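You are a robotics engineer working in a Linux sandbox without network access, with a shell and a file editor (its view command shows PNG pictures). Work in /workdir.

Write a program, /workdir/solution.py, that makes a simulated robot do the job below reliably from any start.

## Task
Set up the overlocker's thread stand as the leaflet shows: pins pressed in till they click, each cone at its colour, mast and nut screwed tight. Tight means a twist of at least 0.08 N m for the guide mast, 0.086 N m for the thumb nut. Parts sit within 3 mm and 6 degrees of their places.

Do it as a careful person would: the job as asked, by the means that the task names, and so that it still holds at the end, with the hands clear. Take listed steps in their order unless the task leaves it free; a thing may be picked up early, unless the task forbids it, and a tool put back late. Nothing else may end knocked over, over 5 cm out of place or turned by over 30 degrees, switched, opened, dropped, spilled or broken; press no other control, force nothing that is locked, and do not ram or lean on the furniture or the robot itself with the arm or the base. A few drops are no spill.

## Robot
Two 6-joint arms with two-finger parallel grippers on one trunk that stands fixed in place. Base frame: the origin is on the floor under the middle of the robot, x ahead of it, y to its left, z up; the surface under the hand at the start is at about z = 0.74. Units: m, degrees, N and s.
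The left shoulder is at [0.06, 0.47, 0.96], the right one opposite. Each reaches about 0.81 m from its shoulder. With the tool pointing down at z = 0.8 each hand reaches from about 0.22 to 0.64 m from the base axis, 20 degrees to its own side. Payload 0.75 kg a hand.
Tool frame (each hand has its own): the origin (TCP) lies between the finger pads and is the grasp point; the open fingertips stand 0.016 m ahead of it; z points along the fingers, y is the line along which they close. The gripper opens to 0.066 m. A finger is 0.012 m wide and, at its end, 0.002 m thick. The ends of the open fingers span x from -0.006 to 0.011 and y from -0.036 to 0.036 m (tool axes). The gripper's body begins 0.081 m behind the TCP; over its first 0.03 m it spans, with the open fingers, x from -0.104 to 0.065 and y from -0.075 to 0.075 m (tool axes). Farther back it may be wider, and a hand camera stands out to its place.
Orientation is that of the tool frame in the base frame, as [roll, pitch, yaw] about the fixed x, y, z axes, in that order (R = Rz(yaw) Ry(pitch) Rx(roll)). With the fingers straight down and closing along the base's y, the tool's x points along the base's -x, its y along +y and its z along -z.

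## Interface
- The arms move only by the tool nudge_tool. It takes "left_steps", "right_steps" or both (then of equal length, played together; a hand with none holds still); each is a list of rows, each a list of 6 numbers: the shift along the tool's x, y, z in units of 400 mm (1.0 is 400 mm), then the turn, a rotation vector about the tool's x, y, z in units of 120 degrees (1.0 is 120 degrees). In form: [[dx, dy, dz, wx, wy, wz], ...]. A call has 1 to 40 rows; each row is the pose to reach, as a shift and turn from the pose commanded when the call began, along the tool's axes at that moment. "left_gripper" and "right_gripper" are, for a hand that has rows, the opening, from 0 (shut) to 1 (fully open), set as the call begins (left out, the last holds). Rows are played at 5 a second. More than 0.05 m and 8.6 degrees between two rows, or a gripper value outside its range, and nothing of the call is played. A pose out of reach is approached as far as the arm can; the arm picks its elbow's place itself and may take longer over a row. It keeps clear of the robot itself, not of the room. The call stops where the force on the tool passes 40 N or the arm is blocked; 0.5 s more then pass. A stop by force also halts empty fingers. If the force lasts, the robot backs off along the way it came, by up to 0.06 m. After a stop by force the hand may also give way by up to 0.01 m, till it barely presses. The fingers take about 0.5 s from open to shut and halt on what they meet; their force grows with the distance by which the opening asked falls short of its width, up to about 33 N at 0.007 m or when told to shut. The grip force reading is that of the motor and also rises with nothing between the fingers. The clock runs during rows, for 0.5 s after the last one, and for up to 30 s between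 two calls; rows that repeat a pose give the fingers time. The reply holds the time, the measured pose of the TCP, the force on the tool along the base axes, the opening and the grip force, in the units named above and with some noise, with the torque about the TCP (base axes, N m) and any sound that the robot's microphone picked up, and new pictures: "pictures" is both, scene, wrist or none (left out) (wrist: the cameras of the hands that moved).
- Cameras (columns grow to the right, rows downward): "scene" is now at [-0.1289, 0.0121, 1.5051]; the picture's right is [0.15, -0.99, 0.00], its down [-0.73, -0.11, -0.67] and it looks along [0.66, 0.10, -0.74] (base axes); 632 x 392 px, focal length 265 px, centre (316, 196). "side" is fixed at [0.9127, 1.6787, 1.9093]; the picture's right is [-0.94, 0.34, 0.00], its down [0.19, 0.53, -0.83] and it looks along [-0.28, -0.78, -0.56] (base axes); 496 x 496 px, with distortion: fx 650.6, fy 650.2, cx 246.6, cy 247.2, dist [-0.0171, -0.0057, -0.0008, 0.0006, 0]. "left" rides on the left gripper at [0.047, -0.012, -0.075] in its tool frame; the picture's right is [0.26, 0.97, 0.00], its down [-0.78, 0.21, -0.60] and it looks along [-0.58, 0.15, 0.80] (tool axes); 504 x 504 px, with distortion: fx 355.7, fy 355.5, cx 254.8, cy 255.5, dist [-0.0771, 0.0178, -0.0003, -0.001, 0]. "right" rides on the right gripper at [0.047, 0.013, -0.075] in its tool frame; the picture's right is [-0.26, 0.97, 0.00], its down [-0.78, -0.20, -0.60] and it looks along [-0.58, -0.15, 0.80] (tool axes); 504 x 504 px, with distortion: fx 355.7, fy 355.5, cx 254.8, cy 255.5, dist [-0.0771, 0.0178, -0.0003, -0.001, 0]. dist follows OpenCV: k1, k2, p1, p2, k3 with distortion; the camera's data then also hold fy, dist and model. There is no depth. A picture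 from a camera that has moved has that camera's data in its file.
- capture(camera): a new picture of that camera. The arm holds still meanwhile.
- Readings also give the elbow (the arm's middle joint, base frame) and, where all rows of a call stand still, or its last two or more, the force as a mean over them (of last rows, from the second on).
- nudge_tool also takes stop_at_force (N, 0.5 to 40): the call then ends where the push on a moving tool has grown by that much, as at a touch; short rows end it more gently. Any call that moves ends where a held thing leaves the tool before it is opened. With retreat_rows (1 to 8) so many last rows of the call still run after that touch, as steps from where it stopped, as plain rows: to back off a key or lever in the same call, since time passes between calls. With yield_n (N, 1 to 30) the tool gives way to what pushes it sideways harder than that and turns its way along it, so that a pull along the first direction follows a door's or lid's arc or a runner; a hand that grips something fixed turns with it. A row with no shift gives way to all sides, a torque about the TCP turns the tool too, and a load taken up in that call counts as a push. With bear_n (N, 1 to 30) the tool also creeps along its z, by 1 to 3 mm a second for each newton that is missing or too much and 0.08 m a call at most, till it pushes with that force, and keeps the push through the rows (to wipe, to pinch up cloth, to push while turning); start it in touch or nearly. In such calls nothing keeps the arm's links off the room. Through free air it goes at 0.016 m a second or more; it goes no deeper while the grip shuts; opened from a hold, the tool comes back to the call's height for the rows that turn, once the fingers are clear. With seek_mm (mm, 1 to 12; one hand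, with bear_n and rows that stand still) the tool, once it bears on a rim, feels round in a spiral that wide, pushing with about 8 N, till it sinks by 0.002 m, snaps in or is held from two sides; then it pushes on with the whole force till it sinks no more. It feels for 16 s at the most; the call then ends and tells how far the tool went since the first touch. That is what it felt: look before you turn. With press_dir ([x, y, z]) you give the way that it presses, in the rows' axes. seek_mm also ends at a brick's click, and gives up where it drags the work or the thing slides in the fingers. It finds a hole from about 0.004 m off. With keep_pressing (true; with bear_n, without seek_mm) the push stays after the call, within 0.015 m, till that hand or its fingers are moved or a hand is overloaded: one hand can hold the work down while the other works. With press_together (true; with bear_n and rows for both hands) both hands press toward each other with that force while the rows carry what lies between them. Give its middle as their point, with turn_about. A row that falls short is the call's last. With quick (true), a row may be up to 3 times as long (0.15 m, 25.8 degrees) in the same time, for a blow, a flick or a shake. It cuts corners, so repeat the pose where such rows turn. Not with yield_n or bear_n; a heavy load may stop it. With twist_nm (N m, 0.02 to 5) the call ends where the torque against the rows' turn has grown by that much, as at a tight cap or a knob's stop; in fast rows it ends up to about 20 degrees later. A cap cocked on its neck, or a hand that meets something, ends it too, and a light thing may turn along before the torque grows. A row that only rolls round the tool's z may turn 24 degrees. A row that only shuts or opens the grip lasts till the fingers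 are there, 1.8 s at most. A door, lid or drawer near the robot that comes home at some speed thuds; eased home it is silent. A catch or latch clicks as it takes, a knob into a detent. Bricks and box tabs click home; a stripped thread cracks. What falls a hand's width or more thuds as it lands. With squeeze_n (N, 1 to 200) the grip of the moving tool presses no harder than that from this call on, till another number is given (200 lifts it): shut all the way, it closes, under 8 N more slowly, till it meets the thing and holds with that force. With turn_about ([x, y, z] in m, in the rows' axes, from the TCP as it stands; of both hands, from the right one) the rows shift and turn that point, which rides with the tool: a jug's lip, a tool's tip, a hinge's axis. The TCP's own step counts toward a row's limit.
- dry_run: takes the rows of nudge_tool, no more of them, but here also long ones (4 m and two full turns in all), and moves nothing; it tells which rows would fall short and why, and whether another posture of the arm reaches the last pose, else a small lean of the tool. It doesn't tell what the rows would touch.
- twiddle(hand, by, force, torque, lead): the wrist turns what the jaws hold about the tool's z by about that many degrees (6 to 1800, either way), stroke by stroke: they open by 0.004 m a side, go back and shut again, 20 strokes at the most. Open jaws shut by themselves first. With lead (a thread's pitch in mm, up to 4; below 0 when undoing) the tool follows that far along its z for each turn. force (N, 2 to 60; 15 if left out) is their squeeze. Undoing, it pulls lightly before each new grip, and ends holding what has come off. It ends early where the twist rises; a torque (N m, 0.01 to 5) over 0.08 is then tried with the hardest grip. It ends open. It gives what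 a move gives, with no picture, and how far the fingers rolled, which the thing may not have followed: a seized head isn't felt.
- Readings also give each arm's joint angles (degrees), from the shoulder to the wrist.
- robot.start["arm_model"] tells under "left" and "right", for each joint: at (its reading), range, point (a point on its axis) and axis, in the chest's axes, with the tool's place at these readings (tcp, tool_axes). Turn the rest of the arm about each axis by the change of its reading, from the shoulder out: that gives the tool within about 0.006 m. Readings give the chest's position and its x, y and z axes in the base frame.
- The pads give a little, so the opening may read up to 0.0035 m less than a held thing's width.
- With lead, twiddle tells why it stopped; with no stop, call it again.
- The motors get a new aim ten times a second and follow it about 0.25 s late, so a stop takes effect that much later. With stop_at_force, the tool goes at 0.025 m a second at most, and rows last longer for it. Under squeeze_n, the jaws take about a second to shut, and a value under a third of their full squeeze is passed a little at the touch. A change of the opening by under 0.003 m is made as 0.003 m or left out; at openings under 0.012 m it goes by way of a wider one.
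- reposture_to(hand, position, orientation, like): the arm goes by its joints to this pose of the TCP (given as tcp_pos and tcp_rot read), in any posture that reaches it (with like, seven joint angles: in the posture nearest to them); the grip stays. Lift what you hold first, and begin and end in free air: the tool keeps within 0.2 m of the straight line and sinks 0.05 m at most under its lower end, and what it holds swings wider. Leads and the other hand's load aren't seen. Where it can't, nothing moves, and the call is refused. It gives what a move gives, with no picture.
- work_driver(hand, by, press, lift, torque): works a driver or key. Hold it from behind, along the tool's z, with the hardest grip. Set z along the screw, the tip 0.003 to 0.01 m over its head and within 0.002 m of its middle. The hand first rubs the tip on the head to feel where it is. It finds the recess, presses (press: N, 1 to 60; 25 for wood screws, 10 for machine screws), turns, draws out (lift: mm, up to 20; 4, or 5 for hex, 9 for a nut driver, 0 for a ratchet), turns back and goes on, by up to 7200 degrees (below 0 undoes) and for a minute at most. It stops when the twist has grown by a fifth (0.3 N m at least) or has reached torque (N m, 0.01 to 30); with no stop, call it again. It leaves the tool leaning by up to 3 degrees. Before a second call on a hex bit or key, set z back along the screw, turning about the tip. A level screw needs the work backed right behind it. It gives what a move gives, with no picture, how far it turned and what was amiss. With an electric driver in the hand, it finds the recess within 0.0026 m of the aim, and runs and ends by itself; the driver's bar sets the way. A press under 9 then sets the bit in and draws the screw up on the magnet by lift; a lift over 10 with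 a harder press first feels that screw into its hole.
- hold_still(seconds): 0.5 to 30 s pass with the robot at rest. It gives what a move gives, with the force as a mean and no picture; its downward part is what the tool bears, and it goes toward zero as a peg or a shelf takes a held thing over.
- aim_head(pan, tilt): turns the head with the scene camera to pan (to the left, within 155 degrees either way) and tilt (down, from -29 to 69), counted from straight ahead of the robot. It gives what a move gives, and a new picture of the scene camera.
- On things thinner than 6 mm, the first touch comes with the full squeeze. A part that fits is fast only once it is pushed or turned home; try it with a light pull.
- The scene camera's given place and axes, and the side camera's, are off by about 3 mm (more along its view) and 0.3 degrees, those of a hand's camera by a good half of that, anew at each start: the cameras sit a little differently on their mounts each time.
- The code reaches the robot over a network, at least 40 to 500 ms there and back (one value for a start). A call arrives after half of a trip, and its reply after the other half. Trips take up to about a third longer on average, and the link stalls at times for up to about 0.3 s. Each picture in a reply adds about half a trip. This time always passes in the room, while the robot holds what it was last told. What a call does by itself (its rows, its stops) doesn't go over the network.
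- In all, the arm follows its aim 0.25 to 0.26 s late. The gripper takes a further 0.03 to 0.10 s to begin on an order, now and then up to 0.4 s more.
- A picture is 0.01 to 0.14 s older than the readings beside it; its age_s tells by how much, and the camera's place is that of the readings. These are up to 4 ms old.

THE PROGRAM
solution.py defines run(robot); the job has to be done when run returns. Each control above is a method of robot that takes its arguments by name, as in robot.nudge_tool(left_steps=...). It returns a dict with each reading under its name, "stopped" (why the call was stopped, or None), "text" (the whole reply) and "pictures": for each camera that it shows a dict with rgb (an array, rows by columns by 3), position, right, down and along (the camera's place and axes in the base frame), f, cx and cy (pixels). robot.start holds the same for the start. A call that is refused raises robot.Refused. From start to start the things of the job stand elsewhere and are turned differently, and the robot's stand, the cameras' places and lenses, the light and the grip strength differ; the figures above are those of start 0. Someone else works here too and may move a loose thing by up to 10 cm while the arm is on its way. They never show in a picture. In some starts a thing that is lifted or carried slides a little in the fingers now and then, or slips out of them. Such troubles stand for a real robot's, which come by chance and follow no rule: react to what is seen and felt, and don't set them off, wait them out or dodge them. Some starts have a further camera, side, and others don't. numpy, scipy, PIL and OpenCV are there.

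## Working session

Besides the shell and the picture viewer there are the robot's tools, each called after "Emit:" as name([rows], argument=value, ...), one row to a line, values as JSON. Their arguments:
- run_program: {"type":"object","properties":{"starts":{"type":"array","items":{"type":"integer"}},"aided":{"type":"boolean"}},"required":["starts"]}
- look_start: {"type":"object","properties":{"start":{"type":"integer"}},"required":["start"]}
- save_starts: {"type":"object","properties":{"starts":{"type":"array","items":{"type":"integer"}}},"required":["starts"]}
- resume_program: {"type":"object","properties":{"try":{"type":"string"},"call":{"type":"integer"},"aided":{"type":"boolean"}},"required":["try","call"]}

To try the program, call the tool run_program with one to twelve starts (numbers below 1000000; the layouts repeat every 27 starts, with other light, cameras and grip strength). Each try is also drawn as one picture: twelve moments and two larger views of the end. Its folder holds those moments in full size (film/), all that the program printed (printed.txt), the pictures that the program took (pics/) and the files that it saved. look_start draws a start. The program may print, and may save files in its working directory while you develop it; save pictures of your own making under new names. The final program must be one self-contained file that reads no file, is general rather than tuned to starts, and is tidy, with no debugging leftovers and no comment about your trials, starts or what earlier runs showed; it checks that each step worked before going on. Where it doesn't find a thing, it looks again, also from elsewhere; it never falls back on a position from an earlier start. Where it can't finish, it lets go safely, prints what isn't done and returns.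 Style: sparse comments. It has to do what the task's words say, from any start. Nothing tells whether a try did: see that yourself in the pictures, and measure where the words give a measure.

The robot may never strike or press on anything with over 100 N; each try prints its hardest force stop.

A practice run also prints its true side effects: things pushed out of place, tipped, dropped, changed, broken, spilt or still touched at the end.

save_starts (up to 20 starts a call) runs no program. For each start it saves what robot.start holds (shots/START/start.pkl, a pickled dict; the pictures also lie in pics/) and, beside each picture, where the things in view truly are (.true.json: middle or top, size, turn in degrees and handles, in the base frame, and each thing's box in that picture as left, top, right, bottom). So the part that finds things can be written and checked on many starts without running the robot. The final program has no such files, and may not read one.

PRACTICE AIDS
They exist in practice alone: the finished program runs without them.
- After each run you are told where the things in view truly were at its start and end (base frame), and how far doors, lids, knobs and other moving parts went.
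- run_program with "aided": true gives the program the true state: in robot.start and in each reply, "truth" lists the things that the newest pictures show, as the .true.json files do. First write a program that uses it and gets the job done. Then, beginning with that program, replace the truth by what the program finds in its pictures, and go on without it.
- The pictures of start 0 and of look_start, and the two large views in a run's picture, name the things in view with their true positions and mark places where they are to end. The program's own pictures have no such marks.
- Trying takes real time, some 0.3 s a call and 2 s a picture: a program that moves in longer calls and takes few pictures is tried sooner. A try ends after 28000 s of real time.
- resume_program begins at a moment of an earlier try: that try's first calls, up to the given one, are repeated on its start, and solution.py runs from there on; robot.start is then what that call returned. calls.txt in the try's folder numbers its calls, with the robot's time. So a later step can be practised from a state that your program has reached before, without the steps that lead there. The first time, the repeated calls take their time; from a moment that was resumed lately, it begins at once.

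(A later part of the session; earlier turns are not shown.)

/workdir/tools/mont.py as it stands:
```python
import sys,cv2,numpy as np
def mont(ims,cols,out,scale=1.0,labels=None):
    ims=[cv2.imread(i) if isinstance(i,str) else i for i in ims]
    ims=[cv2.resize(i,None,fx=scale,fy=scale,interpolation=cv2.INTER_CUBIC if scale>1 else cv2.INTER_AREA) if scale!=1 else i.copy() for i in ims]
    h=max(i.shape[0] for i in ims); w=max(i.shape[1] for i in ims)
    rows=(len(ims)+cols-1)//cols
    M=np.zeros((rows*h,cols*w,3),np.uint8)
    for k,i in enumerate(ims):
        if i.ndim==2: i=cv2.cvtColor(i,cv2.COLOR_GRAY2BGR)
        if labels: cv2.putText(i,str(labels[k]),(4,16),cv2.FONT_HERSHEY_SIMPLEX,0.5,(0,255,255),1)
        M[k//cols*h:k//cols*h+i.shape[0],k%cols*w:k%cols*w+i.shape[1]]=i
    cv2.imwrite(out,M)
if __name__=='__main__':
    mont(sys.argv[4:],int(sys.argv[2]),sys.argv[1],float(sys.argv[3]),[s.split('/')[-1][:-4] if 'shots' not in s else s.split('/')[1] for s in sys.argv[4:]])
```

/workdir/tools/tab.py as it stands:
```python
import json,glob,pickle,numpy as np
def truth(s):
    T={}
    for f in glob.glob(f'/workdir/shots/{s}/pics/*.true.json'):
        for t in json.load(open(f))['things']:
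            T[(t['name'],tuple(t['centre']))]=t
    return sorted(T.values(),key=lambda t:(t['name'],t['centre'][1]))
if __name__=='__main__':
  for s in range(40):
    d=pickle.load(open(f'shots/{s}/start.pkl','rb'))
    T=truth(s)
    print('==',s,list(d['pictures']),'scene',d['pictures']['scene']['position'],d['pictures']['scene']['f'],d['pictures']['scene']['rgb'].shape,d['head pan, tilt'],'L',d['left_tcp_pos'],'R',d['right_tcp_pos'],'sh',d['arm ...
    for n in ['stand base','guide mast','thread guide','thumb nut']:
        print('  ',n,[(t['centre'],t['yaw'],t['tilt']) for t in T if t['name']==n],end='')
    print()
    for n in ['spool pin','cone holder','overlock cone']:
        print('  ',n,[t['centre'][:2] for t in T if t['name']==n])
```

```bash
cd /workdir; sed -i "s/d\['head pan, tilt'\]/d.get('head pan, tilt')/" tools/tab.py; python3 tools/tab.py | cut -c1-260 | head -150
```

```text
== 0 ['scene', 'right', 'left', 'side'] scene [-0.1289  0.0121  1.5051] 265.0 (392, 632, 3) [8.8, 47.8] L [0.3655, 0.2639, 0.9931] R [0.3497, -0.0581, 0.9831] sh [0.06, 0.47, 0.0] [0.0, 0.0001, 0.96]
   stand base [([0.416, 0.091, 0.756], -89.0, 0)]   guide mast [([0.598, 0.322, 0.858], -62.0, 0)]   thread guide [([0.368, 0.443, 0.753], -85.0, 11)]   thumb nut [([0.274, -0.198, 0.75], 167.0, 0)]
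   spool pin [[0.576, 0.364], [0.557, 0.399], [0.539, 0.435], [0.52, 0.47]]
   cone holder [[0.264, -0.054], [0.59, 0.125], [0.271, 0.171], [0.255, 0.361]]
   overlock cone [[0.393, -0.352], [0.638, -0.231], [0.516, -0.202], [0.37, -0.193]]
== 1 ['scene', 'right', 'left', 'side'] scene [-0.139  -0.0116  1.4919] 285.6 (392, 632, 3) [-9.7, 58.0] L [0.2817, 0.0692, 1.0804] R [0.3587, -0.2903, 1.0559] sh [0.06, 0.47, 0.0] [-0.0001, 0.0001, 0.9599]
   stand base [([0.428, -0.122, 0.756], -91.0, 0)]   guide mast [([0.586, -0.001, 0.858], -89.0, 0)]   thread guide [([0.289, 0.304, 0.746], 85.0, 0)]   thumb nut [([0.32, -0.251, 0.75], 74.0, 0)]
   spool pin [[0.585, 0.047], [0.584, 0.087], [0.583, 0.127], [0.582, 0.167]]
   cone holder [[0.308, -0.402], [0.574, -0.198], [0.302, -0.125], [0.284, -0.03]]
   overlock cone [[0.383, -0.548], [0.531, -0.491], [0.455, -0.369], [0.62, -0.362]]
== 2 ['scene', 'right', 'left', 'side'] scene [ 0.4112 -0.6306  1.9705] 538.5 (392, 632, 3) None L [0.4363, 0.3823, 1.0691] R [0.2831, -0.0628, 1.051] sh [0.06, 0.47, 0.0] [0.0001, -0.0001, 0.9599]
   stand base [([0.546, 0.117, 0.756], 1.0, 0)]   guide mast [([0.656, 0.252, 0.858], -81.0, 0)]   thread guide [([0.43, 0.435, 0.758], -79.0, 0)]   thumb nut [([0.31, -0.205, 0.75], 143.0, 0)]
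   spool pin [[0.648, 0.299], [0.642, 0.339], [0.635, 0.378], [0.629, 0.417]]
   cone holder [[0.359, -0.068], [0.317, 0.048], [0.309, 0.183], [0.302, 0.294]]
   overlock cone [[0.557, -0.254], [0.404, -0.199], [0.574, -0.112], [0.452, -0.088]]
== 3 ['scene', 'right', 'left', 'side'] scene [-0.1301 -0.0022  1.5019] 326.1 (392, 632, 3) [-1.6, 50.2] L [0.2826, 0.0678, 1.0828] R [0.4209, -0.3418, 1.0261] sh [0.06, 0.47, 0.0] [0.0, -0.0, 0.9601]
   stand base [([0.539, -0.063, 0.756], 9.0, 0)]   guide mast [([0.625, 0.115, 0.858], -85.0, 0)]   thread guide [([0.463, 0.215, 0.76], -68.0, 11)]   thumb nut [([0.349, -0.462, 0.75], -126.0, 0)]
   spool pin [[0.62, 0.163], [0.617, 0.203], [0.613, 0.242], [0.61, 0.282]]
   cone holder [[0.325, -0.258], [0.329, -0.158], [0.324, -0.019], [0.326, 0.114]]
   overlock cone [[0.441, -0.416], [0.59, -0.354], [0.448, -0.266], [0.59, -0.253]]
== 4 ['scene', 'right', 'left', 'side'] scene [-0.1266 -0.0025  1.5076] 301.4 (392, 632, 3) [-1.8, 46.1] L [0.3499, 0.2288, 1.0085] R [0.3436, -0.0845, 1.0136] sh [0.06, 0.47, 0.0] [0.0, 0.0002, 0.9601]
   stand base [([0.461, 0.079, 0.756], -92.0, 0)]   guide mast [([0.509, 0.285, 0.858], -97.0, 0)]   thread guide [([0.381, 0.402, 0.758], -88.0, 0)]   thumb nut [([0.365, -0.217, 0.75], 124.0, 0)]
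   spool pin [[0.515, 0.332], [0.52, 0.372], [0.525, 0.412], [0.529, 0.451]]
   cone holder [[0.316, 0.005], [0.24, 0.174], [0.592, 0.193], [0.261, 0.267]]
   overlock cone [[0.374, -0.347], [0.492, -0.275], [0.425, -0.133], [0.313, -0.109]]
== 5 ['scene', 'right', 'left', 'side'] scene [ 0.3332 -0.3331  2.1975] 493.5 (392, 632, 3) None L [0.4353, 0.2787, 1.0091] R [0.3417, -0.0916, 1.0251] sh [0.06, 0.47, 0.0] [-0.0001, -0.0002, 0.96]
   stand base [([0.388, 0.072, 0.756], -88.0, 0)]   guide mast [([0.544, 0.315, 0.858], -85.0, 0)]   thread guide [([0.308, 0.374, 0.746], -98.0, 0)]   thumb nut [([0.28, -0.098, 0.75], 85.0, 0)]
   spool pin [[0.54, 0.363], [0.536, 0.402], [0.532, 0.442], [0.528, 0.482]]
   cone holder [[0.252, -0.219], [0.606, 0.061], [0.268, 0.082], [0.584, 0.199]]
   overlock cone [[0.424, -0.323], [0.557, -0.255], [0.45, -0.157], [0.584, -0.043]]
== 6 ['scene', 'right', 'left', 'side'] scene [ 0.5855 -0.5302  2.2469] 506.8 (392, 632, 3) None L [0.3295, 0.1299, 1.0092] R [0.3238, -0.1439, 1.0599] sh [0.06, 0.47, 0.0] [0.0002, 0.0001, 0.9601]
   stand base [([0.418, -0.093, 0.756], -93.0, 0)]   guide mast [([0.538, 0.195, 0.858], -102.0, 0)]   thread guide [([0.318, 0.318, 0.752], 37.0, 9)]   thumb nut [([0.249, -0.118, 0.75], 84.0, 0)]
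   spool pin [[0.548, 0.241], [0.556, 0.281], [0.565, 0.32], [0.573, 0.359]]
   cone holder [[0.299, -0.287], [0.59, -0.19], [0.577, 0.029], [0.286, 0.068]]
   overlock cone [[0.375, -0.428], [0.547, -0.411], [0.484, -0.299], [0.572, -0.271]]
== 7 ['scene', 'right', 'left', 'side'] scene [-0.1234  0.0034  1.5135] 242.9 (392, 632, 3) [2.3, 41.9] L [0.3362, 0.1113, 1.002] R [0.3231, -0.1461, 1.0259] sh [0.06, 0.47, 0.0] [0.0, -0.0002, 0.96]
   stand base [([0.439, -0.045, 0.756], -91.0, 0)]   guide mast [([0.585, 0.212, 0.858], -66.0, 0)]   thread guide [([0.317, 0.351, 0.75], 130.0, 7)]   thumb nut [([0.246, -0.271, 0.75], 147.0, 0)]
   spool pin [[0.565, 0.256], [0.549, 0.293], [0.533, 0.329], [0.516, 0.366]]
   cone holder [[0.321, -0.379], [0.556, -0.071], [0.283, -0.033], [0.592, 0.091]]
   overlock cone [[0.436, -0.407], [0.518, -0.355], [0.348, -0.258], [0.595, -0.187]]
== 8 ['scene', 'right', 'left', 'side'] scene [-0.1384 -0.0045  1.4918] 238.9 (392, 632, 3) [-3.8, 58.1] L [0.3817, 0.6413, 1.0451] R [0.4486, -0.3208, 0.9824] sh [0.06, 0.47, 0.0] [-0.0002, -0.0001, 0.9601]
   stand base [([0.466, -0.127, 0.756], -91.0, 0)]   guide mast [([0.624, 0.123, 0.858], -90.0, 0)]   thread guide [([0.452, 0.268, 0.752], -76.0, 4)]   thumb nut [([0.339, -0.404, 0.75], -140.0, 0)]
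   spool pin [[0.624, 0.171], [0.623, 0.211], [0.623, 0.251], [0.623, 0.291]]
   cone holder [[0.32, -0.276], [0.621, -0.26], [0.336, -0.108], [0.624, -0.09]]
   overlock cone [[0.457, -0.528], [0.664, -0.454], [0.546, -0.405], [0.414, -0.373]]
== 9 ['scene', 'right', 'left', 'side'] scene [-0.1249  0.0194  1.515 ] 244.0 (392, 632, 3) [13.2, 40.9] L [0.2988, 0.743, 1.0051] R [0.3435, -0.0855, 1.0246] sh [0.06, 0.47, 0.0] [0.0001, -0.0, 0.96]
   stand base [([0.542, 0.031, 0.756], -83.0, 0)]   guide mast [([0.619, 0.272, 0.858], -102.0, 0)]   thread guide [([0.323, 0.386, 0.746], 98.0, 0)]   thumb nut [([0.306, -0.111, 0.75], -54.0, 0)]
   spool pin [[0.629, 0.319], [0.637, 0.358], [0.646, 0.398], [0.654, 0.437]]
   cone holder [[0.363, -0.232], [0.386, -0.101], [0.344, 0.0], [0.347, 0.198]]
   overlock cone [[0.399, -0.37], [0.588, -0.269], [0.697, -0.258], [0.47, -0.213]]
== 10 ['scene', 'right', 'left', 'side'] scene [ 0.6235 -0.6144  2.1288] 473.8 (392, 632, 3) None L [0.4314, 0.289, 1.023] R [0.2838, -0.0567, 0.9544] sh [0.06, 0.47, 0.0] [-0.0001, 0.0001, 0.9601]
   stand base [([0.541, -0.009, 0.756], 68.0, 0)]   guide mast [([0.595, 0.29, 0.858], -109.0, 0)]   thread guide [([0.413, 0.486, 0.748], -43.0, 3)]   thumb nut [([0.342, -0.211, 0.75], -140.0, 0)]
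   spool pin [[0.611, 0.336], [0.624, 0.373], [0.637, 0.411], [0.65, 0.449]]
   cone holder [[0.354, -0.128], [0.348, -0.002], [0.371, 0.137], [0.33, 0.243]]
   overlock cone [[0.512, -0.342], [0.688, -0.324], [0.555, -0.24], [0.428, -0.237]]
== 11 ['scene', 'right', 'left', 'side'] scene [-0.1279  0.0018  1.5054] 243.6 (392, 632, 3) [1.3, 47.6] L [0.3384, 0.1055, 1.0058] R [0.4019, -0.2275, 1.0131] sh [0.06, 0.47, 0.0] [0.0001, -0.0002, 0.96]
   stand base [([0.487, -0.054, 0.756], -59.0, 0)]   guide mast [([0.51, 0.192, 0.858], -113.0, 0)]   thread guide [([0.275, 0.305, 0.746], -92.0, 0)]   thumb nut [([0.39, -0.382, 0.75], 155.0, 0)]
   spool pin [[0.529, 0.236], [0.545, 0.273], [0.561, 0.31], [0.576, 0.347]]
   cone holder [[0.288, -0.228], [0.305, -0.124], [0.27, -0.013], [0.282, 0.112]]
   overlock cone [[0.386, -0.476], [0.616, -0.339], [0.487, -0.335], [0.4, -0.3]]
== 12 ['scene', 'right', 'left', 'side'] scene [-0.1242  0.0035  1.5121] 319.7 (392, 632, 3) [2.4, 42.9] L [0.324, 0.7202, 1.0349] R [0.2752, -0.0914, 1.0797] sh [0.06, 0.47, 0.0] [-0.0001, -0.0001, 0.9599]
   stand base [([0.457, 0.004, 0.756], -88.0, 0)]   guide mast [([0.589, 0.223, 0.858], -106.0, 0)]   thread guide [([0.394, 0.371, 0.75], 141.0, 7)]   thumb nut [([0.386, -0.282, 0.75], -45.0, 0)]
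   spool pin [[0.602, 0.269], [0.613, 0.308], [0.624, 0.346], [0.635, 0.385]]
   cone holder [[0.339, -0.185], [0.597, -0.088], [0.31, -0.025], [0.336, 0.169]]
   overlock cone [[0.443, -0.367], [0.634, -0.341], [0.434, -0.208], [0.581, -0.205]]
== 13 ['scene', 'right', 'left', 'side'] scene [-0.1379 -0.011   1.493 ] 314.1 (392, 632, 3) [-9.1, 57.1] L [0.3332, 0.7082, 0.9972] R [0.3201, -0.1524, 1.0361] sh [0.06, 0.47, 0.0] [-0.0, 0.0001, 0.96]
   stand base [([0.524, -0.017, 0.756], -158.0, 0)]   guide mast [([0.554, 0.155, 0.858], -90.0, 0)]   thread guide [([0.446, 0.252, 0.758], -96.0, 0)]   thumb nut [([0.316, -0.28, 0.75], 122.0, 0)]
   spool pin [[0.555, 0.203], [0.555, 0.243], [0.555, 0.283], [0.556, 0.323]]
   cone holder [[0.394, -0.333], [0.288, -0.022], [0.304, 0.168], [0.331, 0.265]]
   overlock cone [[0.532, -0.451], [0.729, -0.409], [0.595, -0.248], [0.431, -0.199]]
== 14 ['scene', 'right', 'left', 'side'] scene [0.5515 1.6695 2.2469] 538.5 (392, 632, 3) None L [0.3705, 0.1933, 0.9804] R [0.336, -0.1113, 0.9944] sh [0.06, 0.47, 0.0] [0.0001, -0.0001, 0.9601]
   stand base [([0.502, 0.005, 0.756], -84.0, 0)]   guide mast [([0.656, 0.221, 0.858], -68.0, 0)]   thread guide [([0.466, 0.356, 0.758], -92.0, 0)]   thumb nut [([0.288, -0.186, 0.75], -70.0, 0)]
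   spool pin [[0.638, 0.265], [0.622, 0.302], [0.607, 0.339], [0.592, 0.376]]
   cone holder [[0.362, -0.115], [0.326, 0.002], [0.325, 0.184], [0.342, 0.336]]
   overlock cone [[0.609, -0.455], [0.465, -0.363], [0.632, -0.241], [0.36, -0.205]]
== 15 ['scene', 'right', 'left', 'side'] scene [0.3719 0.9581 2.246 ] 538.5 (392, 632, 3) None L [0.337, 0.1076, 0.9873] R [0.4367, -0.2626, 1.0013] sh [0.06, 0.47, 0.0] [0.0, 0.0, 0.96]
   stand base [([0.444, -0.056, 0.756], -2.0, 0)]   guide mast [([0.465, 0.15, 0.858], -86.0, 0)]   thread guide [([0.228, 0.274, 0.75], 111.0, 6)]   thumb nut [([0.229, -0.31, 0.75], -97.0, 0)]
   spool pin [[0.462, 0.198], [0.459, 0.238], [0.457, 0.278], [0.454, 0.318]]
   cone holder [[0.549, -0.177], [0.213, 0.003], [0.48, 0.072], [0.27, 0.093]]
   overlock cone [[0.435, -0.489], [0.321, -0.306], [0.367, -0.201], [0.224, -0.149]]
== 16 ['scene', 'right', 'left', 'side'] scene [-0.1327  0.0066  1.4987] 324.1 (392, 632, 3) [5.1, 52.5] L [0.3268, 0.136, 1.0485] R [0.3943, -0.138, 0.9532] sh [0.06, 0.47, 0.0] [0.0002, 0.0, 0.9598]
   stand base [([0.427, 0.038, 0.756], -96.0, 0)]   guide mast [([0.572, 0.246, 0.858], -78.0, 0)]   thread guide [([0.347, 0.4, 0.752], -118.0, 5)]   thumb nut [([0.431, -0.312, 0.75], -133.0, 0)]
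   spool pin [[0.562, 0.293], [0.554, 0.332], [0.546, 0.371], [0.537, 0.41]]
   cone holder [[0.304, -0.292], [0.275, -0.005], [0.564, 0.006], [0.593, 0.111]]
   overlock cone [[0.434, -0.395], [0.597, -0.191], [0.309, -0.191], [0.442, -0.186]]
== 17 ['scene', 'right', 'left', 'side'] scene [-0.1278 -0.0072  1.5059] 250.1 (392, 632, 3) [-5.2, 47.2] L [0.3224, 0.1478, 1.0529] R [0.2753, -0.0915, 1.0633] sh [0.06, 0.47, 0.0] [0.0, -0.0, 0.96]
   stand base [([0.433, 0.009, 0.756], 92.0, 0)]   guide mast [([0.595, 0.155, 0.858], -97.0, 0)]   thread guide [([0.413, 0.355, 0.758], -91.0, 0)]   thumb nut [([0.266, -0.215, 0.75], -51.0, 0)]
   spool pin [[0.601, 0.203], [0.607, 0.242], [0.612, 0.282], [0.617, 0.322]]
   cone holder [[0.61, -0.146], [0.583, -0.029], [0.298, 0.023], [0.284, 0.267]]
   overlock cone [[0.308, -0.371], [0.5, -0.334], [0.405, -0.239], [0.507, -0.236]]
== 18 ['scene', 'right', 'left', 'side'] scene [-0.1385  0.0261  1.497 ] 271.4 (392, 632, 3) [20.8, 53.9] L [0.3538, 0.2241, 1.042] R [0.2819, -0.0673, 1.0643] sh [0.06, 0.47, 0.0] [0.0001, -0.0001, 0.96]
   stand base [([0.407, 0.101, 0.756], -93.0, 0)]   guide mast [([0.504, 0.335, 0.858], -83.0, 0)]   thread guide [([0.375, 0.423, 0.758], -86.0, 0)]   thumb nut [([0.269, -0.218, 0.75], 135.0, 0)]
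   spool pin [[0.498, 0.382], [0.493, 0.422], [0.488, 0.462], [0.483, 0.501]]
   cone holder [[0.467, -0.135], [0.253, 0.05], [0.608, 0.15], [0.27, 0.189]]
   overlock cone [[0.35, -0.242], [0.488, -0.241], [0.612, -0.16], [0.348, -0.119]]
== 19 ['scene', 'right', 'left', 'side'] scene [0.9173 1.5217 1.9325] 538.5 (392, 632, 3) None L [0.3411, 0.0943, 1.0229] R [0.4002, -0.2936, 1.0144] sh [0.06, 0.47, 0.0] [0.0, -0.0001, 0.9598]
   stand base [([0.597, -0.082, 0.756], 94.0, 0)]   guide mast [([0.613, 0.162, 0.858], -76.0, 0)]   thread guide [([0.383, 0.293, 0.756], -57.0, 6)]   thumb nut [([0.427, -0.335, 0.75], 14.0, 0)]
   spool pin [[0.601, 0.209], [0.591, 0.247], [0.581, 0.286], [0.571, 0.325]]
   cone holder [[0.473, -0.128], [0.377, -0.116], [0.408, -0.023], [0.29, 0.076]]
   overlock cone [[0.592, -0.507], [0.42, -0.449], [0.576, -0.351], [0.441, -0.261]]
== 20 ['scene', 'right', 'left', 'side'] scene [ 0.59   -0.4872  2.2271] 538.5 (392, 632, 3) None L [0.4788, 0.3245, 0.9882] R [0.3531, -0.0283, 1.0323] sh [0.06, 0.47, 0.0] [0.0001, 0.0, 0.96]
   stand base [([0.441, 0.149, 0.756], 170.0, 0)]   guide mast [([0.547, 0.324, 0.858], -114.0, 0)]   thread guide [([0.316, 0.492, 0.748], 45.0, 3)]   thumb nut [([0.296, -0.106, 0.75], -125.0, 0)]
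   spool pin [[0.567, 0.368], [0.583, 0.404], [0.6, 0.441], [0.616, 0.477]]
   cone holder [[0.371, -0.136], [0.378, -0.043], [0.274, -0.027], [0.562, -0.024]]
   overlock cone [[0.357, -0.264], [0.468, -0.247], [0.451, -0.143], [0.572, -0.133]]
== 21 ['scene', 'right', 'left', 'side'] scene [ 0.8157 -0.6867  2.2558] 538.5 (392, 632, 3) None L [0.3285, 0.133, 1.0407] R [0.3739, -0.1865, 0.9833] sh [0.06, 0.47, 0.0] [-0.0, 0.0, 0.9601]
   stand base [([0.428, -0.06, 0.756], -90.0, 0)]   guide mast [([0.572, 0.175, 0.858], -66.0, 0)]   thread guide [([0.329, 0.298, 0.756], -51.0, 6)]   thumb nut [([0.242, -0.261, 0.75], 12.0, 0)]
   spool pin [[0.553, 0.219], [0.536, 0.255], [0.52, 0.292], [0.504, 0.329]]
   cone holder [[0.595, -0.185], [0.55, -0.073], [0.293, -0.035], [0.548, 0.053]]
   overlock cone [[0.499, -0.456], [0.634, -0.363], [0.478, -0.353], [0.351, -0.266]]
== 22 ['scene', 'right', 'left', 'side'] scene [ 0.8317 -0.7079  2.1608] 538.5 (392, 632, 3) None L [0.3672, 0.2005, 1.0169] R [0.3299, -0.1282, 1.0567] sh [0.06, 0.47, 0.0] [-0.0001, -0.0001, 0.96]
   stand base [([0.365, 0.005, 0.756], -88.0, 0)]   guide mast [([0.45, 0.26, 0.858], -90.0, 0)]   thread guide [([0.289, 0.314, 0.754], 79.0, 8)]   thumb nut [([0.224, -0.192, 0.75], 148.0, 0)]
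   spool pin [[0.45, 0.308], [0.45, 0.348], [0.45, 0.388], [0.45, 0.428]]
   cone holder [[0.244, -0.283], [0.563, -0.005], [0.55, 0.112], [0.556, 0.221]]
   overlock cone [[0.364, -0.383], [0.494, -0.342], [0.377, -0.247], [0.475, -0.212]]
== 23 ['scene', 'right', 'left', 'side'] scene [ 0.4581 -0.3959  2.2683] 516.0 (392, 632, 3) None L [0.4221, 0.763, 0.9805] R [0.325, -0.1403, 1.0558] sh [0.06, 0.47, 0.0] [-0.0, 0.0, 0.9602]
   stand base [([0.553, -0.05, 0.756], 89.0, 0)]   guide mast [([0.649, 0.177, 0.858], -85.0, 0)]   thread guide [([0.442, 0.266, 0.753], 89.0, 8)]   thumb nut [([0.31, -0.231, 0.75], 109.0, 0)]
   spool pin [[0.645, 0.225], [0.642, 0.265], [0.638, 0.305], [0.635, 0.345]]
   cone holder [[0.302, -0.345], [0.398, -0.143], [0.346, 0.013], [0.309, 0.182]]
   overlock cone [[0.608, -0.448], [0.506, -0.44], [0.553, -0.336], [0.42, -0.332]]
== 24 ['scene', 'right', 'left', 'side'] scene [ 0.9847 -0.5595  2.3075] 538.5 (392, 632, 3) None L [0.3659, 0.2037, 1.047] R [0.3493, -0.0571, 1.0056] sh [0.06, 0.47, 0.0] [0.0001, -0.0, 0.96]
   stand base [([0.49, 0.103, 0.756], -93.0, 0)]   guide mast [([0.631, 0.28, 0.858], -97.0, 0)]   thread guide [([0.47, 0.454, 0.758], -74.0, 0)]   thumb nut [([0.368, -0.231, 0.75], -125.0, 0)]
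   spool pin [[0.637, 0.328], [0.642, 0.368], [0.647, 0.407], [0.652, 0.447]]
   cone holder [[0.559, -0.326], [0.65, 0.036], [0.356, 0.088], [0.367, 0.2]]
   overlock cone [[0.462, -0.285], [0.679, -0.223], [0.406, -0.14], [0.634, -0.094]]
== 25 ['scene', 'right', 'left', 'side'] scene [-0.1373  0.005   1.4929] 237.7 (392, 632, 3) [4.1, 57.1] L [0.3903, 0.3264, 1.0501] R [0.2884, -0.032, 1.0503] sh [0.06, 0.47, 0.0] [-0.0001, 0.0001, 0.96]
   stand base [([0.37, 0.131, 0.756], -92.0, 0)]   guide mast [([0.494, 0.38, 0.858], -100.0, 0)]   thread guide [([0.343, 0.437, 0.758], -87.0, 0)]   thumb nut [([0.252, -0.131, 0.75], 57.0, 0)]
   spool pin [[0.502, 0.427], [0.508, 0.467], [0.515, 0.506], [0.522, 0.546]]
   cone holder [[0.251, -0.028], [0.236, 0.143], [0.514, 0.205], [0.216, 0.343]]
   overlock cone [[0.335, -0.295], [0.471, -0.226], [0.425, -0.119], [0.55, -0.108]]
== 26 ['scene', 'right', 'left', 'side'] scene [ 0.4863 -0.7086  2.0847] 538.5 (392, 632, 3) None L [0.3685, 0.1987, 0.9957] R [0.3333, -0.1197, 0.9876] sh [0.06, 0.47, 0.0] [0.0001, -0.0, 0.9602]
   stand base [([0.491, 0.017, 0.756], -15.0, 0)]   guide mast [([0.604, 0.2, 0.858], -76.0, 0)]   thread guide [([0.443, 0.319, 0.758], -81.0, 0)]   thumb nut [([0.255, -0.258, 0.75], -168.0, 0)]
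   spool pin [[0.592, 0.246], [0.583, 0.285], [0.573, 0.324], [0.564, 0.363]]
   cone holder [[0.465, -0.166], [0.273, -0.123], [0.266, 0.028], [0.317, 0.261]]
   overlock cone [[0.416, -0.381], [0.592, -0.349], [0.348, -0.257], [0.577, -0.15]]
== 27 ['scene', 'right', 'left', 'side'] scene [-0.1318  0.021   1.5036] 243.8 (392, 632, 3) [15.6, 48.9] L [0.3569, 0.2185, 1.069] R [0.288, -0.0385, 1.0666] sh [0.06, 0.47, 0.0] [0.0, -0.0003, 0.96]
   stand base [([0.416, 0.091, 0.756], -89.0, 0)]   guide mast [([0.598, 0.322, 0.858], -62.0, 0)]   thread guide [([0.368, 0.443, 0.753], -85.0, 11)]   thumb nut [([0.274, -0.198, 0.75], 167.0, 0)]
   spool pin [[0.576, 0.364], [0.557, 0.399], [0.539, 0.435], [0.52, 0.47]]
   cone holder [[0.264, -0.054], [0.59, 0.125], [0.271, 0.171], [0.255, 0.361]]
   overlock cone [[0.393, -0.352], [0.638, -0.231], [0.516, -0.202], [0.37, -0.193]]
== 28 ['scene', 'right', 'left', 'side'] scene [0.5873 1.4694 1.8361] 538.5 (392, 632, 3) None L [0.2827, 0.0646, 1.0437] R [0.3464, -0.2347, 1.0311] sh [0.06, 0.47, 0.0] [-0.0, -0.0, 0.96]
   stand base [([0.428, -0.122, 0.756], -91.0, 0)]   guide mast [([0.586, -0.001, 0.858], -89.0, 0)]   thread guide [([0.289, 0.304, 0.746], 85.0, 0)]   thumb nut [([0.32, -0.251, 0.75], 74.0, 0)]
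   spool pin [[0.585, 0.047], [0.584, 0.087], [0.583, 0.127], [0.582, 0.167]]
   cone holder [[0.308, -0.402], [0.574, -0.198], [0.302, -0.125], [0.284, -0.03]]
   overlock cone [[0.383, -0.548], [0.531, -0.491], [0.455, -0.369], [0.62, -0.362]]
== 29 ['scene', 'right', 'left', 'side'] scene [ 0.4142 -0.438   2.1425] 538.5 (392, 632, 3) None L [0.4407, 0.3143, 0.979] R [0.3533, -0.0201, 0.9946] sh [0.06, 0.47, 0.0] [0.0001, -0.0, 0.9599]
   stand base [([0.546, 0.117, 0.756], 1.0, 0)]   guide mast [([0.656, 0.252, 0.858], -81.0, 0)]   thread guide [([0.43, 0.435, 0.758], -79.0, 0)]   thumb nut [([0.31, -0.205, 0.75], 143.0, 0)]
   spool pin [[0.648, 0.299], [0.642, 0.339], [0.635, 0.378], [0.629, 0.417]]
   cone holder [[0.359, -0.068], [0.317, 0.048], [0.309, 0.183], [0.302, 0.294]]
   overlock cone [[0.557, -0.254], [0.404, -0.199], [0.574, -0.112], [0.452, -0.088]]
```

Emit:
look_start(start=3)

```text
clock: 0.0
left_tcp_pos: [0.2826, 0.0678, 1.0828]
left_tcp_rot: [179.3, -0.3, -180.0]
left_contact_force: [0.6, -0.3, 0.2]
left_moment: [0.03, 0.03, -0.02]
left_opening: 0.066
left_grasp_force: 0.1
left_joint angles: [61.0, 22.6, 0.0, 54.2, 0.0, 104.0, 61.0]
left_elbow: [0.143, 0.3211, 1.214]
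right_tcp_pos: [0.4209, -0.3418, 1.0261]
right_tcp_rot: [-179.9, -0.5, -179.9]
right_contact_force: [0.1, 0.6, 0.6]
right_moment: [-0.05, 0.02, -0.01]
right_opening: 0.066
right_grasp_force: 0.0
right_joint angles: [19.5, 5.1, 0.0, 90.2, 0.1, 85.2, 19.4]
right_elbow: [0.1409, -0.441, 1.253]
chest position: [0.0, -0.0, 0.9601]
chest axes: [[1.0, 0.0, 0.0], [0.0, 1.0, 0.0], [0.0, 0.0, 1.0]]
head pan, tilt: [-1.6, 50.2]
pictures: runs/003_start3/pics/000_scene.png, runs/003_start3/pics/000_right.png, runs/003_start3/pics/000_left.png, runs/003_start3/pics/000_side.png
```

```bash
cd /workdir; cat > solution.py <<'E'
import numpy as np, pickle
from scipy.spatial.transform import Rotation as Ro

def rot(rpy): return Ro.from_euler('xyz', rpy, degrees=True).as_matrix()
DOWN = np.diag([-1., 1., -1.])

def run(robot):
    st = robot.start
    cmd = {h: (np.array(st[h + '_tcp_pos']), rot(st[h + '_tcp_rot'])) for h in ('left', 'right')}
    log = []
    def move(h, p, R, pics=None, **kw):
        p0, R0 = cmd[h]
        d = R0.T @ (np.array(p) - p0)
        w = Ro.from_matrix(R0.T @ R).as_rotvec(degrees=True)
        n = int(max(1, np.ceil(np.linalg.norm(d) / 0.03), np.ceil(np.linalg.norm(w) / 6)))
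        rows = [list(d * k / n / 0.4) + list(w * k / n / 120) for k in list(range(1, n + 1)) + [n, n]]
        if pics: kw['pictures'] = pics
        r = robot.nudge_tool(**{h + '_steps': rows}, **kw)
        cmd[h] = (np.array(p), R)
        e = np.array(r[h + '_tcp_pos']) - p
        ew = Ro.from_matrix(rot(r[h + '_tcp_rot']) @ R.T).as_rotvec(degrees=True)
        print(h, np.round(p, 3), 'err mm', np.round(e * 1000, 1), 'deg', np.round(ew, 1), r[h + '_contact_force'], r['stopped'], r['clock'], r[h+'_joint angles'])
        log.append(r)
        return r
    def Rw(pitch=0, yaw=0):
        return rot([0, 0, yaw]) @ rot([0, -pitch, 0]) @ DOWN
    r = move('right', [0.45, -0.03, 1.0], Rw(20), 'wrist')
    print(r['text'])
    print([k for k in r])
    print(r.get('truth'))
    move('right', [0.55, 0.0, 0.97], Rw(30, 10), 'wrist')
    move('right', [0.60, 0.03, 0.95], Rw(30, 15), 'wrist')
    move('right', [0.58, 0.05, 0.90], Rw(30, 20), 'wrist')
    move('right', [0.35, -0.1, 0.98], Rw(0), 'wrist')
    move('right', [0.24, -0.2, 0.82], Rw(0), 'wrist')
    move('left', [0.40, 0.3, 0.90], Rw(20), 'wrist')
    move('left', [0.48, 0.33, 0.85], Rw(35), 'wrist')
    move('left', [0.48, 0.33, 0.96], Rw(35), 'wrist')
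    move('left', [0.35, 0.44, 0.96], Rw(0), 'wrist')
    move('left', [0.33, 0.44, 0.84], Rw(0), 'wrist')
    move('left', [0.26, 0.30, 0.84], Rw(0), 'wrist')
    move('left', [0.33, 0.12, 0.86], Rw(0), 'wrist')
    move('left', [0.42, 0.10, 0.82], Rw(0), 'both')
    move('left', [0.42, 0.10, 0.82], Rw(0), 'both', left_gripper=0.0)
    pickle.dump(log, open('log.pkl', 'wb'))
E
```

```text
(no output)
```

Emit:
run_program(starts=[0], aided=true)

```text
start 0: the program ran to its end; ended at 30 s after 15 calls; force stops 0; side effects: none; picture: runs/004_start0/film.png
truly, at the start (base frame, m): stand base middle [0.416, 0.091, 0.756], turned -89.0 degrees; cone holder middle [0.255, 0.361, 0.757], turned 75.0 degrees; overlock cone middle [0.638, -0.231, 0.792], turned 67.0 degrees; cone holder middle [0.59, 0.125, 0.757], turned -62.0 degrees; overlock cone middle [0.37, -0.193, 0.792], turned -140.0 degrees; cone holder middle [0.271, 0.171, 0.757], turned -123.0 degrees; overlock cone middle [0.393, -0.352, 0.792], turned 162.0 degrees; cone holder middle [0.264, -0.054, 0.757], turned 76.0 degrees; overlock cone middle [0.516, -0.202, 0.792], turned 60.0 degrees; thread guide middle [0.368, 0.443, 0.753], turned -85.0 degrees; spool pin middle [0.52, 0.47, 0.791], turned -62.0 degrees; spool pin middle [0.539, 0.435, 0.791], turned -62.0 degrees; spool pin middle [0.557, 0.399, 0.791], turned -62.0 degrees; spool pin middle [0.576, 0.364, 0.791], turned -62.0 degrees; guide mast middle [0.598, 0.322, 0.858], turned -62.0 degrees; thumb nut middle [0.274, -0.198, 0.75], turned 167.0 degrees
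truly, at the end (base frame, m): stand base middle [0.416, 0.091, 0.756], turned -89.0 degrees; cone holder middle [0.255, 0.361, 0.757], turned 75.0 degrees; overlock cone middle [0.638, -0.231, 0.792], turned 67.0 degrees; cone holder middle [0.59, 0.125, 0.757], turned -62.0 degrees; overlock cone middle [0.37, -0.193, 0.792], turned -140.0 degrees; cone holder middle [0.271, 0.171, 0.757], turned -123.0 degrees; overlock cone middle [0.393, -0.352, 0.792], turned 162.0 degrees; cone holder middle [0.264, -0.054, 0.757], turned 76.0 degrees; overlock cone middle [0.516, -0.202, 0.792], turned 60.0 degrees; thread guide middle [0.368, 0.443, 0.753], turned -85.0 degrees; spool pin middle [0.52, 0.47, 0.791], turned -62.0 degrees; spool pin middle [0.539, 0.435, 0.791], turned -62.0 degrees; spool pin middle [0.557, 0.399, 0.791], turned -62.0 degrees; spool pin middle [0.576, 0.364, 0.791], turned -62.0 degrees; guide mast middle [0.598, 0.322, 0.858], turned -62.0 degrees; thumb nut middle [0.274, -0.198, 0.75], turned 167.0 degrees
{'name': 'spool pin', 'centre': [0.557, 0.399, 0.791], 'size': [0.008, 0.008, 0.09], 'yaw': -62.0, 'tilt': 0, 'foot_top_z': [0.746, 0.836]}, {'name': 'spool pin', 'centre': [0.576, 0.364, 0.791], 'size': [0.008, 0.008, 0.09], 'yaw': -62.0, 'tilt': 0, 'foot_top_z': [0.746, 0.836]}, {'name': 'guide mast', 'centre': [0.598, 0.322, 0.858], 'size': [0.022, 0.022, 0.224], 'yaw': -62.0, 'tilt': 0, 'foot_top_z': [0.746, 0.97]}, {'name': 'thumb nut', 'centre': [0.274, -0.198, 0.75], 'size': [0.03, 0.03, 0.02], 'yaw': 167.0, 'tilt': 0, 'foot_top_z': [0.74, 0.76]}]
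right [0.55 0.   0.97] err mm [-52.2 -15.6  20.6] deg [ 0.1  4.9 -4.7] [-4.2, -4.1, 0.1] None 3.2 [51.5, 57.2, 0.0, 13.6, -17.4, 90.7, 43.2]
right [0.6  0.03 0.95] err mm [-101.7  -45.6   40.2] deg [-0.1  4.9 -9.7] [-2.7, -3.7, 1.4] None 4.1 [51.4, 57.5, 0.0, 13.0, -17.4, 90.9, 43.1]
right [0.58 0.05 0.9 ] err mm [-100.2  -47.3   13.7] deg [-2.6  6.  -9.9] [16.6, 21.5, 1.1] None 5.7 [53.6, 52.3, 0.0, 37.7, -17.2, 73.8, 45.6]
right [ 0.35 -0.1   0.98] err mm [-113.1    0.    48.2] deg [-1.1  4.8 -9.8] [4.9, 8.4, 0.0] None 8.8 [62.5, 11.9, 0.0, 80.8, 4.1, 90.2, 72.1]
right [ 0.24 -0.2   0.82] err mm [-140.5   17.5   63.2] deg [-1.2  4.1 -9.6] [3.5, 9.9, -1.3] None 11.5 [79.4, -0.9, 0.0, 127.5, 4.9, 55.2, 86.2]
left [0.4 0.3 0.9] err mm [ 1.1 -3.4 -0.4] deg [-0.2  0.1 -0.4] [5.2, -3.7, 1.9] None 13.4 [32.3, 3.0, 0.0, 121.2, -16.1, 39.8, 42.9]
left [0.48 0.33 0.85] err mm [ 1.5 -2.9  5.2] deg [-0.2 -0.5 -0.1] [-3.7, -0.8, 3.9] None 15.3 [24.9, 14.2, 0.0, 122.5, -54.1, 17.2, 73.5]
left [0.48 0.33 0.96] err mm [ -0.7  -1.  -13.6] deg [0.3 1.6 0. ] [-1.0, 0.4, -8.0] None 17.2 [24.7, 3.3, 0.0, 115.2, -25.3, 33.4, 42.4]
left [0.35 0.44 0.96] err mm [ 2.6 -3.6 -1.4] deg [-0.5  0.2  0.1] [9.0, -1.0, -0.7] None 19.5 [6.2, -8.4, 0.0, 119.4, 0.5, 69.2, 6.1]
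left [0.33 0.44 0.84] err mm [ 4.  -2.3  4.8] deg [-0.7 -0.9  0.3] [1.8, -0.7, 6.1] None 21.6 [6.3, 0.6, 0.0, 135.1, 0.8, 43.3, 5.9]
left [0.26 0.3  0.84] err mm [-2.8  3.2 -0.2] deg [0.1 0.2 0.2] [-4.1, 4.5, -1.4] None 23.9 [40.2, -0.7, 0.0, 138.1, 0.1, 42.8, 40.3]
left [0.33 0.12 0.86] err mm [1.6 3.3 3. ] deg [-0.1 -0.4  0.1] [-7.7, 11.6, 0.0] None 26.4 [52.0, 24.2, 0.0, 95.0, -0.2, 60.5, 52.2]
left [0.42 0.1  0.82] err mm [-1.2 -0.8  2.4] deg [-0.1 -0.4  0.1] [-11.9, 11.8, 0.9] None 28.3 [46.0, 41.1, 0.0, 73.5, -0.2, 65.1, 46.2]
left [0.42 0.1  0.82] err mm [-0.7 -0.2  2.2] deg [ 0.  -0.3  0.1] [-3.3, 3.6, 3.2] None 30.1 [46.0, 41.2, 0.0, 73.2, -0.2, 65.4, 46.1]
```

```bash
cd /workdir; ls runs/004_start0 runs/004_start0/pics runs/003_start3/pics; head -c 1500 runs/004_start0/printed.txt; cat runs/004_start0/calls.txt | cut -c1-200 | head -5; python3 - <<'E'
import cv2,sys
sys.path.insert(0,'tools')
from mont import mont
import glob
fs=sorted(glob.glob('runs/004_start0/pics/*right.png'))
print(fs)
mont([cv2.rotate(cv2.imread(f),cv2.ROTATE_180) for f in fs[-6:-2]],2,'v/a.png',1.8)
E
```

```text
runs/003_start3/pics:
000_left.json
000_left.png
000_right.json
000_right.png
000_scene.json
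000_scene.png
000_side.json
000_side.png

runs/004_start0:
calls.txt
film
film.png
log.pkl
pics
printed.txt
solution.py

runs/004_start0/pics:
000_left.json
000_left.png
000_right.json
000_right.png
000_scene.json
000_scene.png
000_side.json
000_side.png
001_right.json
001_right.png
002_right.json
002_right.png
003_right.json
003_right.png
004_right.json
004_right.png
006_right.json
006_right.png
007_right.json
007_right.png
009_left.json
009_left.png
010_left.json
010_left.png
011_left.json
011_left.png
013_left.json
013_left.png
014_left.json
014_left.png
015_left.json
015_left.png
017_left.json
017_left.png
018_left.json
018_left.png
018_scene.json
018_scene.png
019_left.json
019_left.png
019_scene.json
019_scene.png
right [ 0.45 -0.03  1.  ] err mm [-4.1 -0.6  5.4] deg [ 0.2  0.3 -0. ] [-7.6, -8.3, -1.2] None 1.8 [54.0, 42.6, 0.0, 37.3, -15.7, 88.2, 52.9]
clock: 1.8
left_tcp_pos: [0.3652, 0.2636, 0.993]
left_tcp_rot: [179.7, -0.5, 179.9]
left_contact_force: [0.0, -0.5, 1.4]
left_mean force: [-0.38, -0.05, 0.58]
left_moment: [0.06, 0.02, 0.0]
left_opening: 0.066
left_grasp_force: 0.1
left_joint angles: [34.1, 3.5, 0.0, 98.7, 0.1, 78.5, 33.9]
left_elbow: [0.1241, 0.4269, 1.2559]
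right_tcp_pos: [0.4459, -0.0306, 1.0054]
right_tcp_rot: [179.8, 19.7, 179.9]
right_contact_force: [-7.6, -8.3, -1.2]
right_mean force: [-9.65, -12.57, -3.48]
right_moment: [-0.18, 0.25, -0.07]
right_opening: 0.066
right_grasp_force: 0.2
right_joint angles: [54.0, 42.6, 0.0, 37.3, -15.7, 88.2, 52.9]
right_elbow: [0.2051, -0.2699, 1.1408]
right joints allow a turn about the tool's z of: [120.0, -220.0]
chest position: [0.0, 0.0001, 0.96]
chest axes: [[1.0, 0.0, 0.0], [0.0, 1.0, 0.0], [0.0, 0.0, 1.0]]
head pan, tilt: [8.8, 47.8]
['stopped', 'text', 'clock', 'left_tcp_pos', 'left_tcp_rot', 'left_contact_force', 'left_mean force', 'left_moment', 'left_opening', 'left_grasp_force', 'left_joint angles', 'left_elbow', 'right_tcp_pos', 'right_tcp_rot', 'right_contact_force', 'right_mean force', 'right_moment', 'right_opening', 'right_grasp_force', 'right_joint angles', 'right_elbow', "right joints allow a turn about the tool's z of", 'chest position', 'chest axes', 'head pan, tilt', 'truth', 'pictures']
[{'name': 'stand bas1 1.8 s nudge_tool
2 3.2 s nudge_tool
3 4.1 s nudge_tool
4 5.7 s nudge_tool
5 8.8 s nudge_tool
['runs/004_start0/pics/000_right.png', 'runs/004_start0/pics/001_right.png', 'runs/004_start0/pics/002_right.png', 'runs/004_start0/pics/003_right.png', 'runs/004_start0/pics/004_right.png', 'runs/004_start0/pics/006_right.png', 'runs/004_start0/pics/007_right.png']
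```

View /workdir/v/a.png

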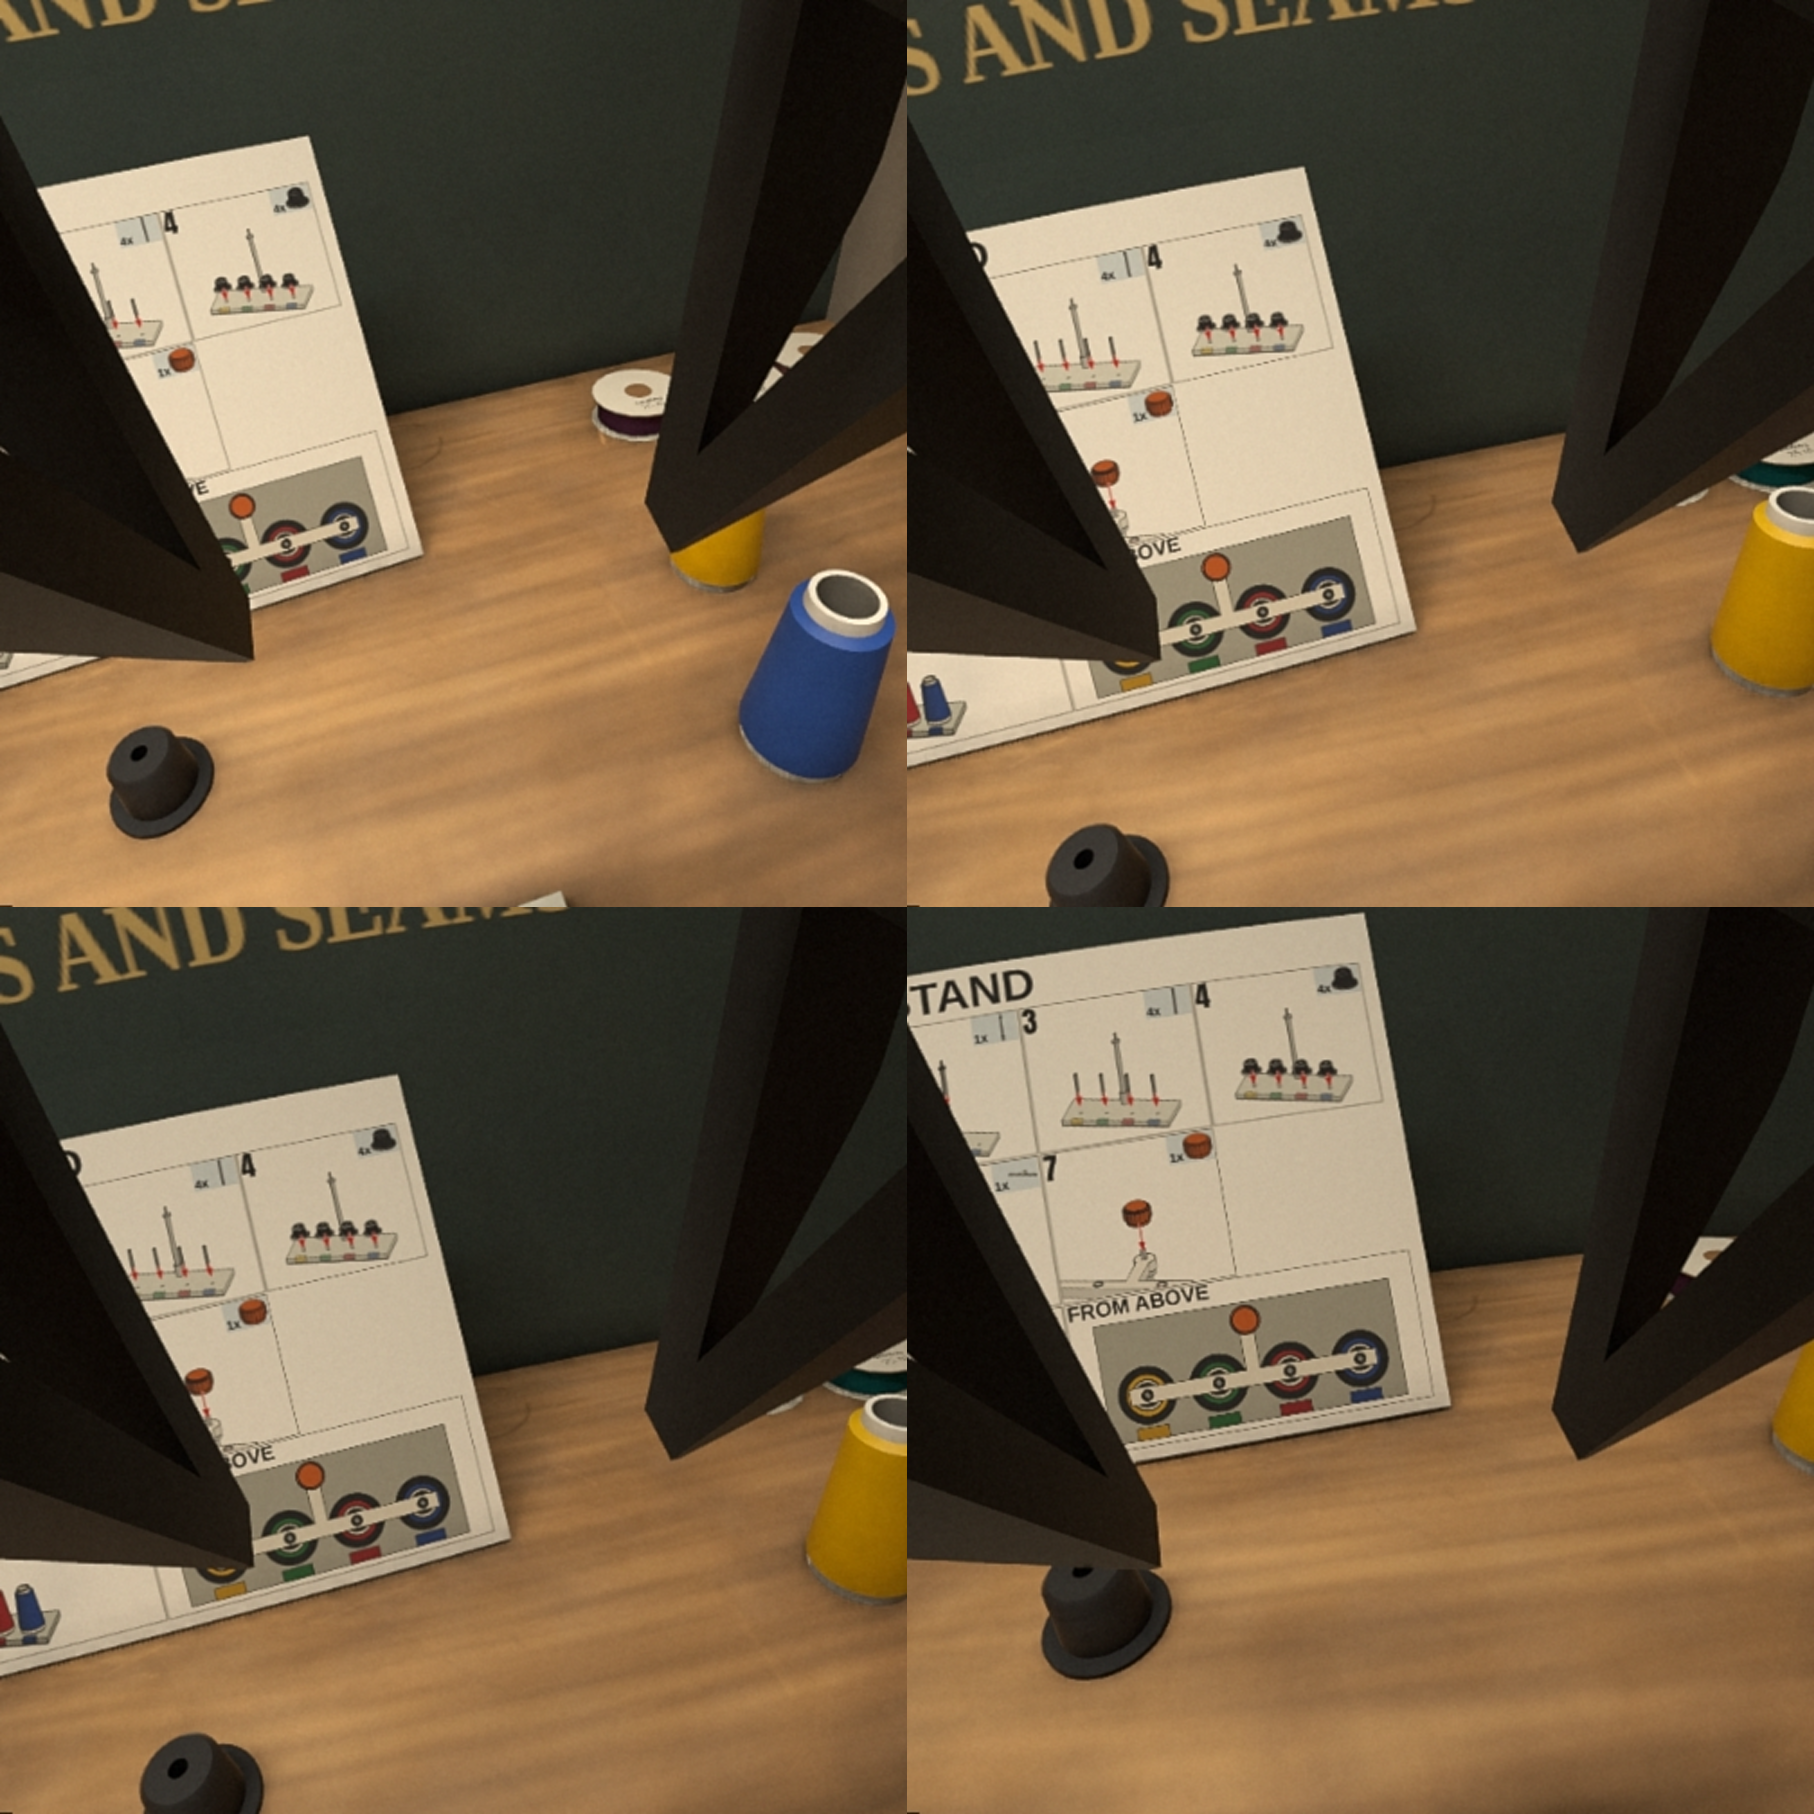

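View /workdir/runs/003_start3/pics/000_scene.png

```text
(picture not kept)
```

```bash
cd /workdir; python3 - <<'E'
import cv2,sys
sys.path.insert(0,'tools')
from mont import mont
import glob
fs=sorted(glob.glob('runs/004_start0/pics/*left.png'))
mont([cv2.rotate(cv2.imread(f),cv2.ROTATE_180) for f in fs[1:]],3,'v/a.png',1.3,[f[-12:-9] for f in fs[1:]])
E
```

```text
(no output)
```

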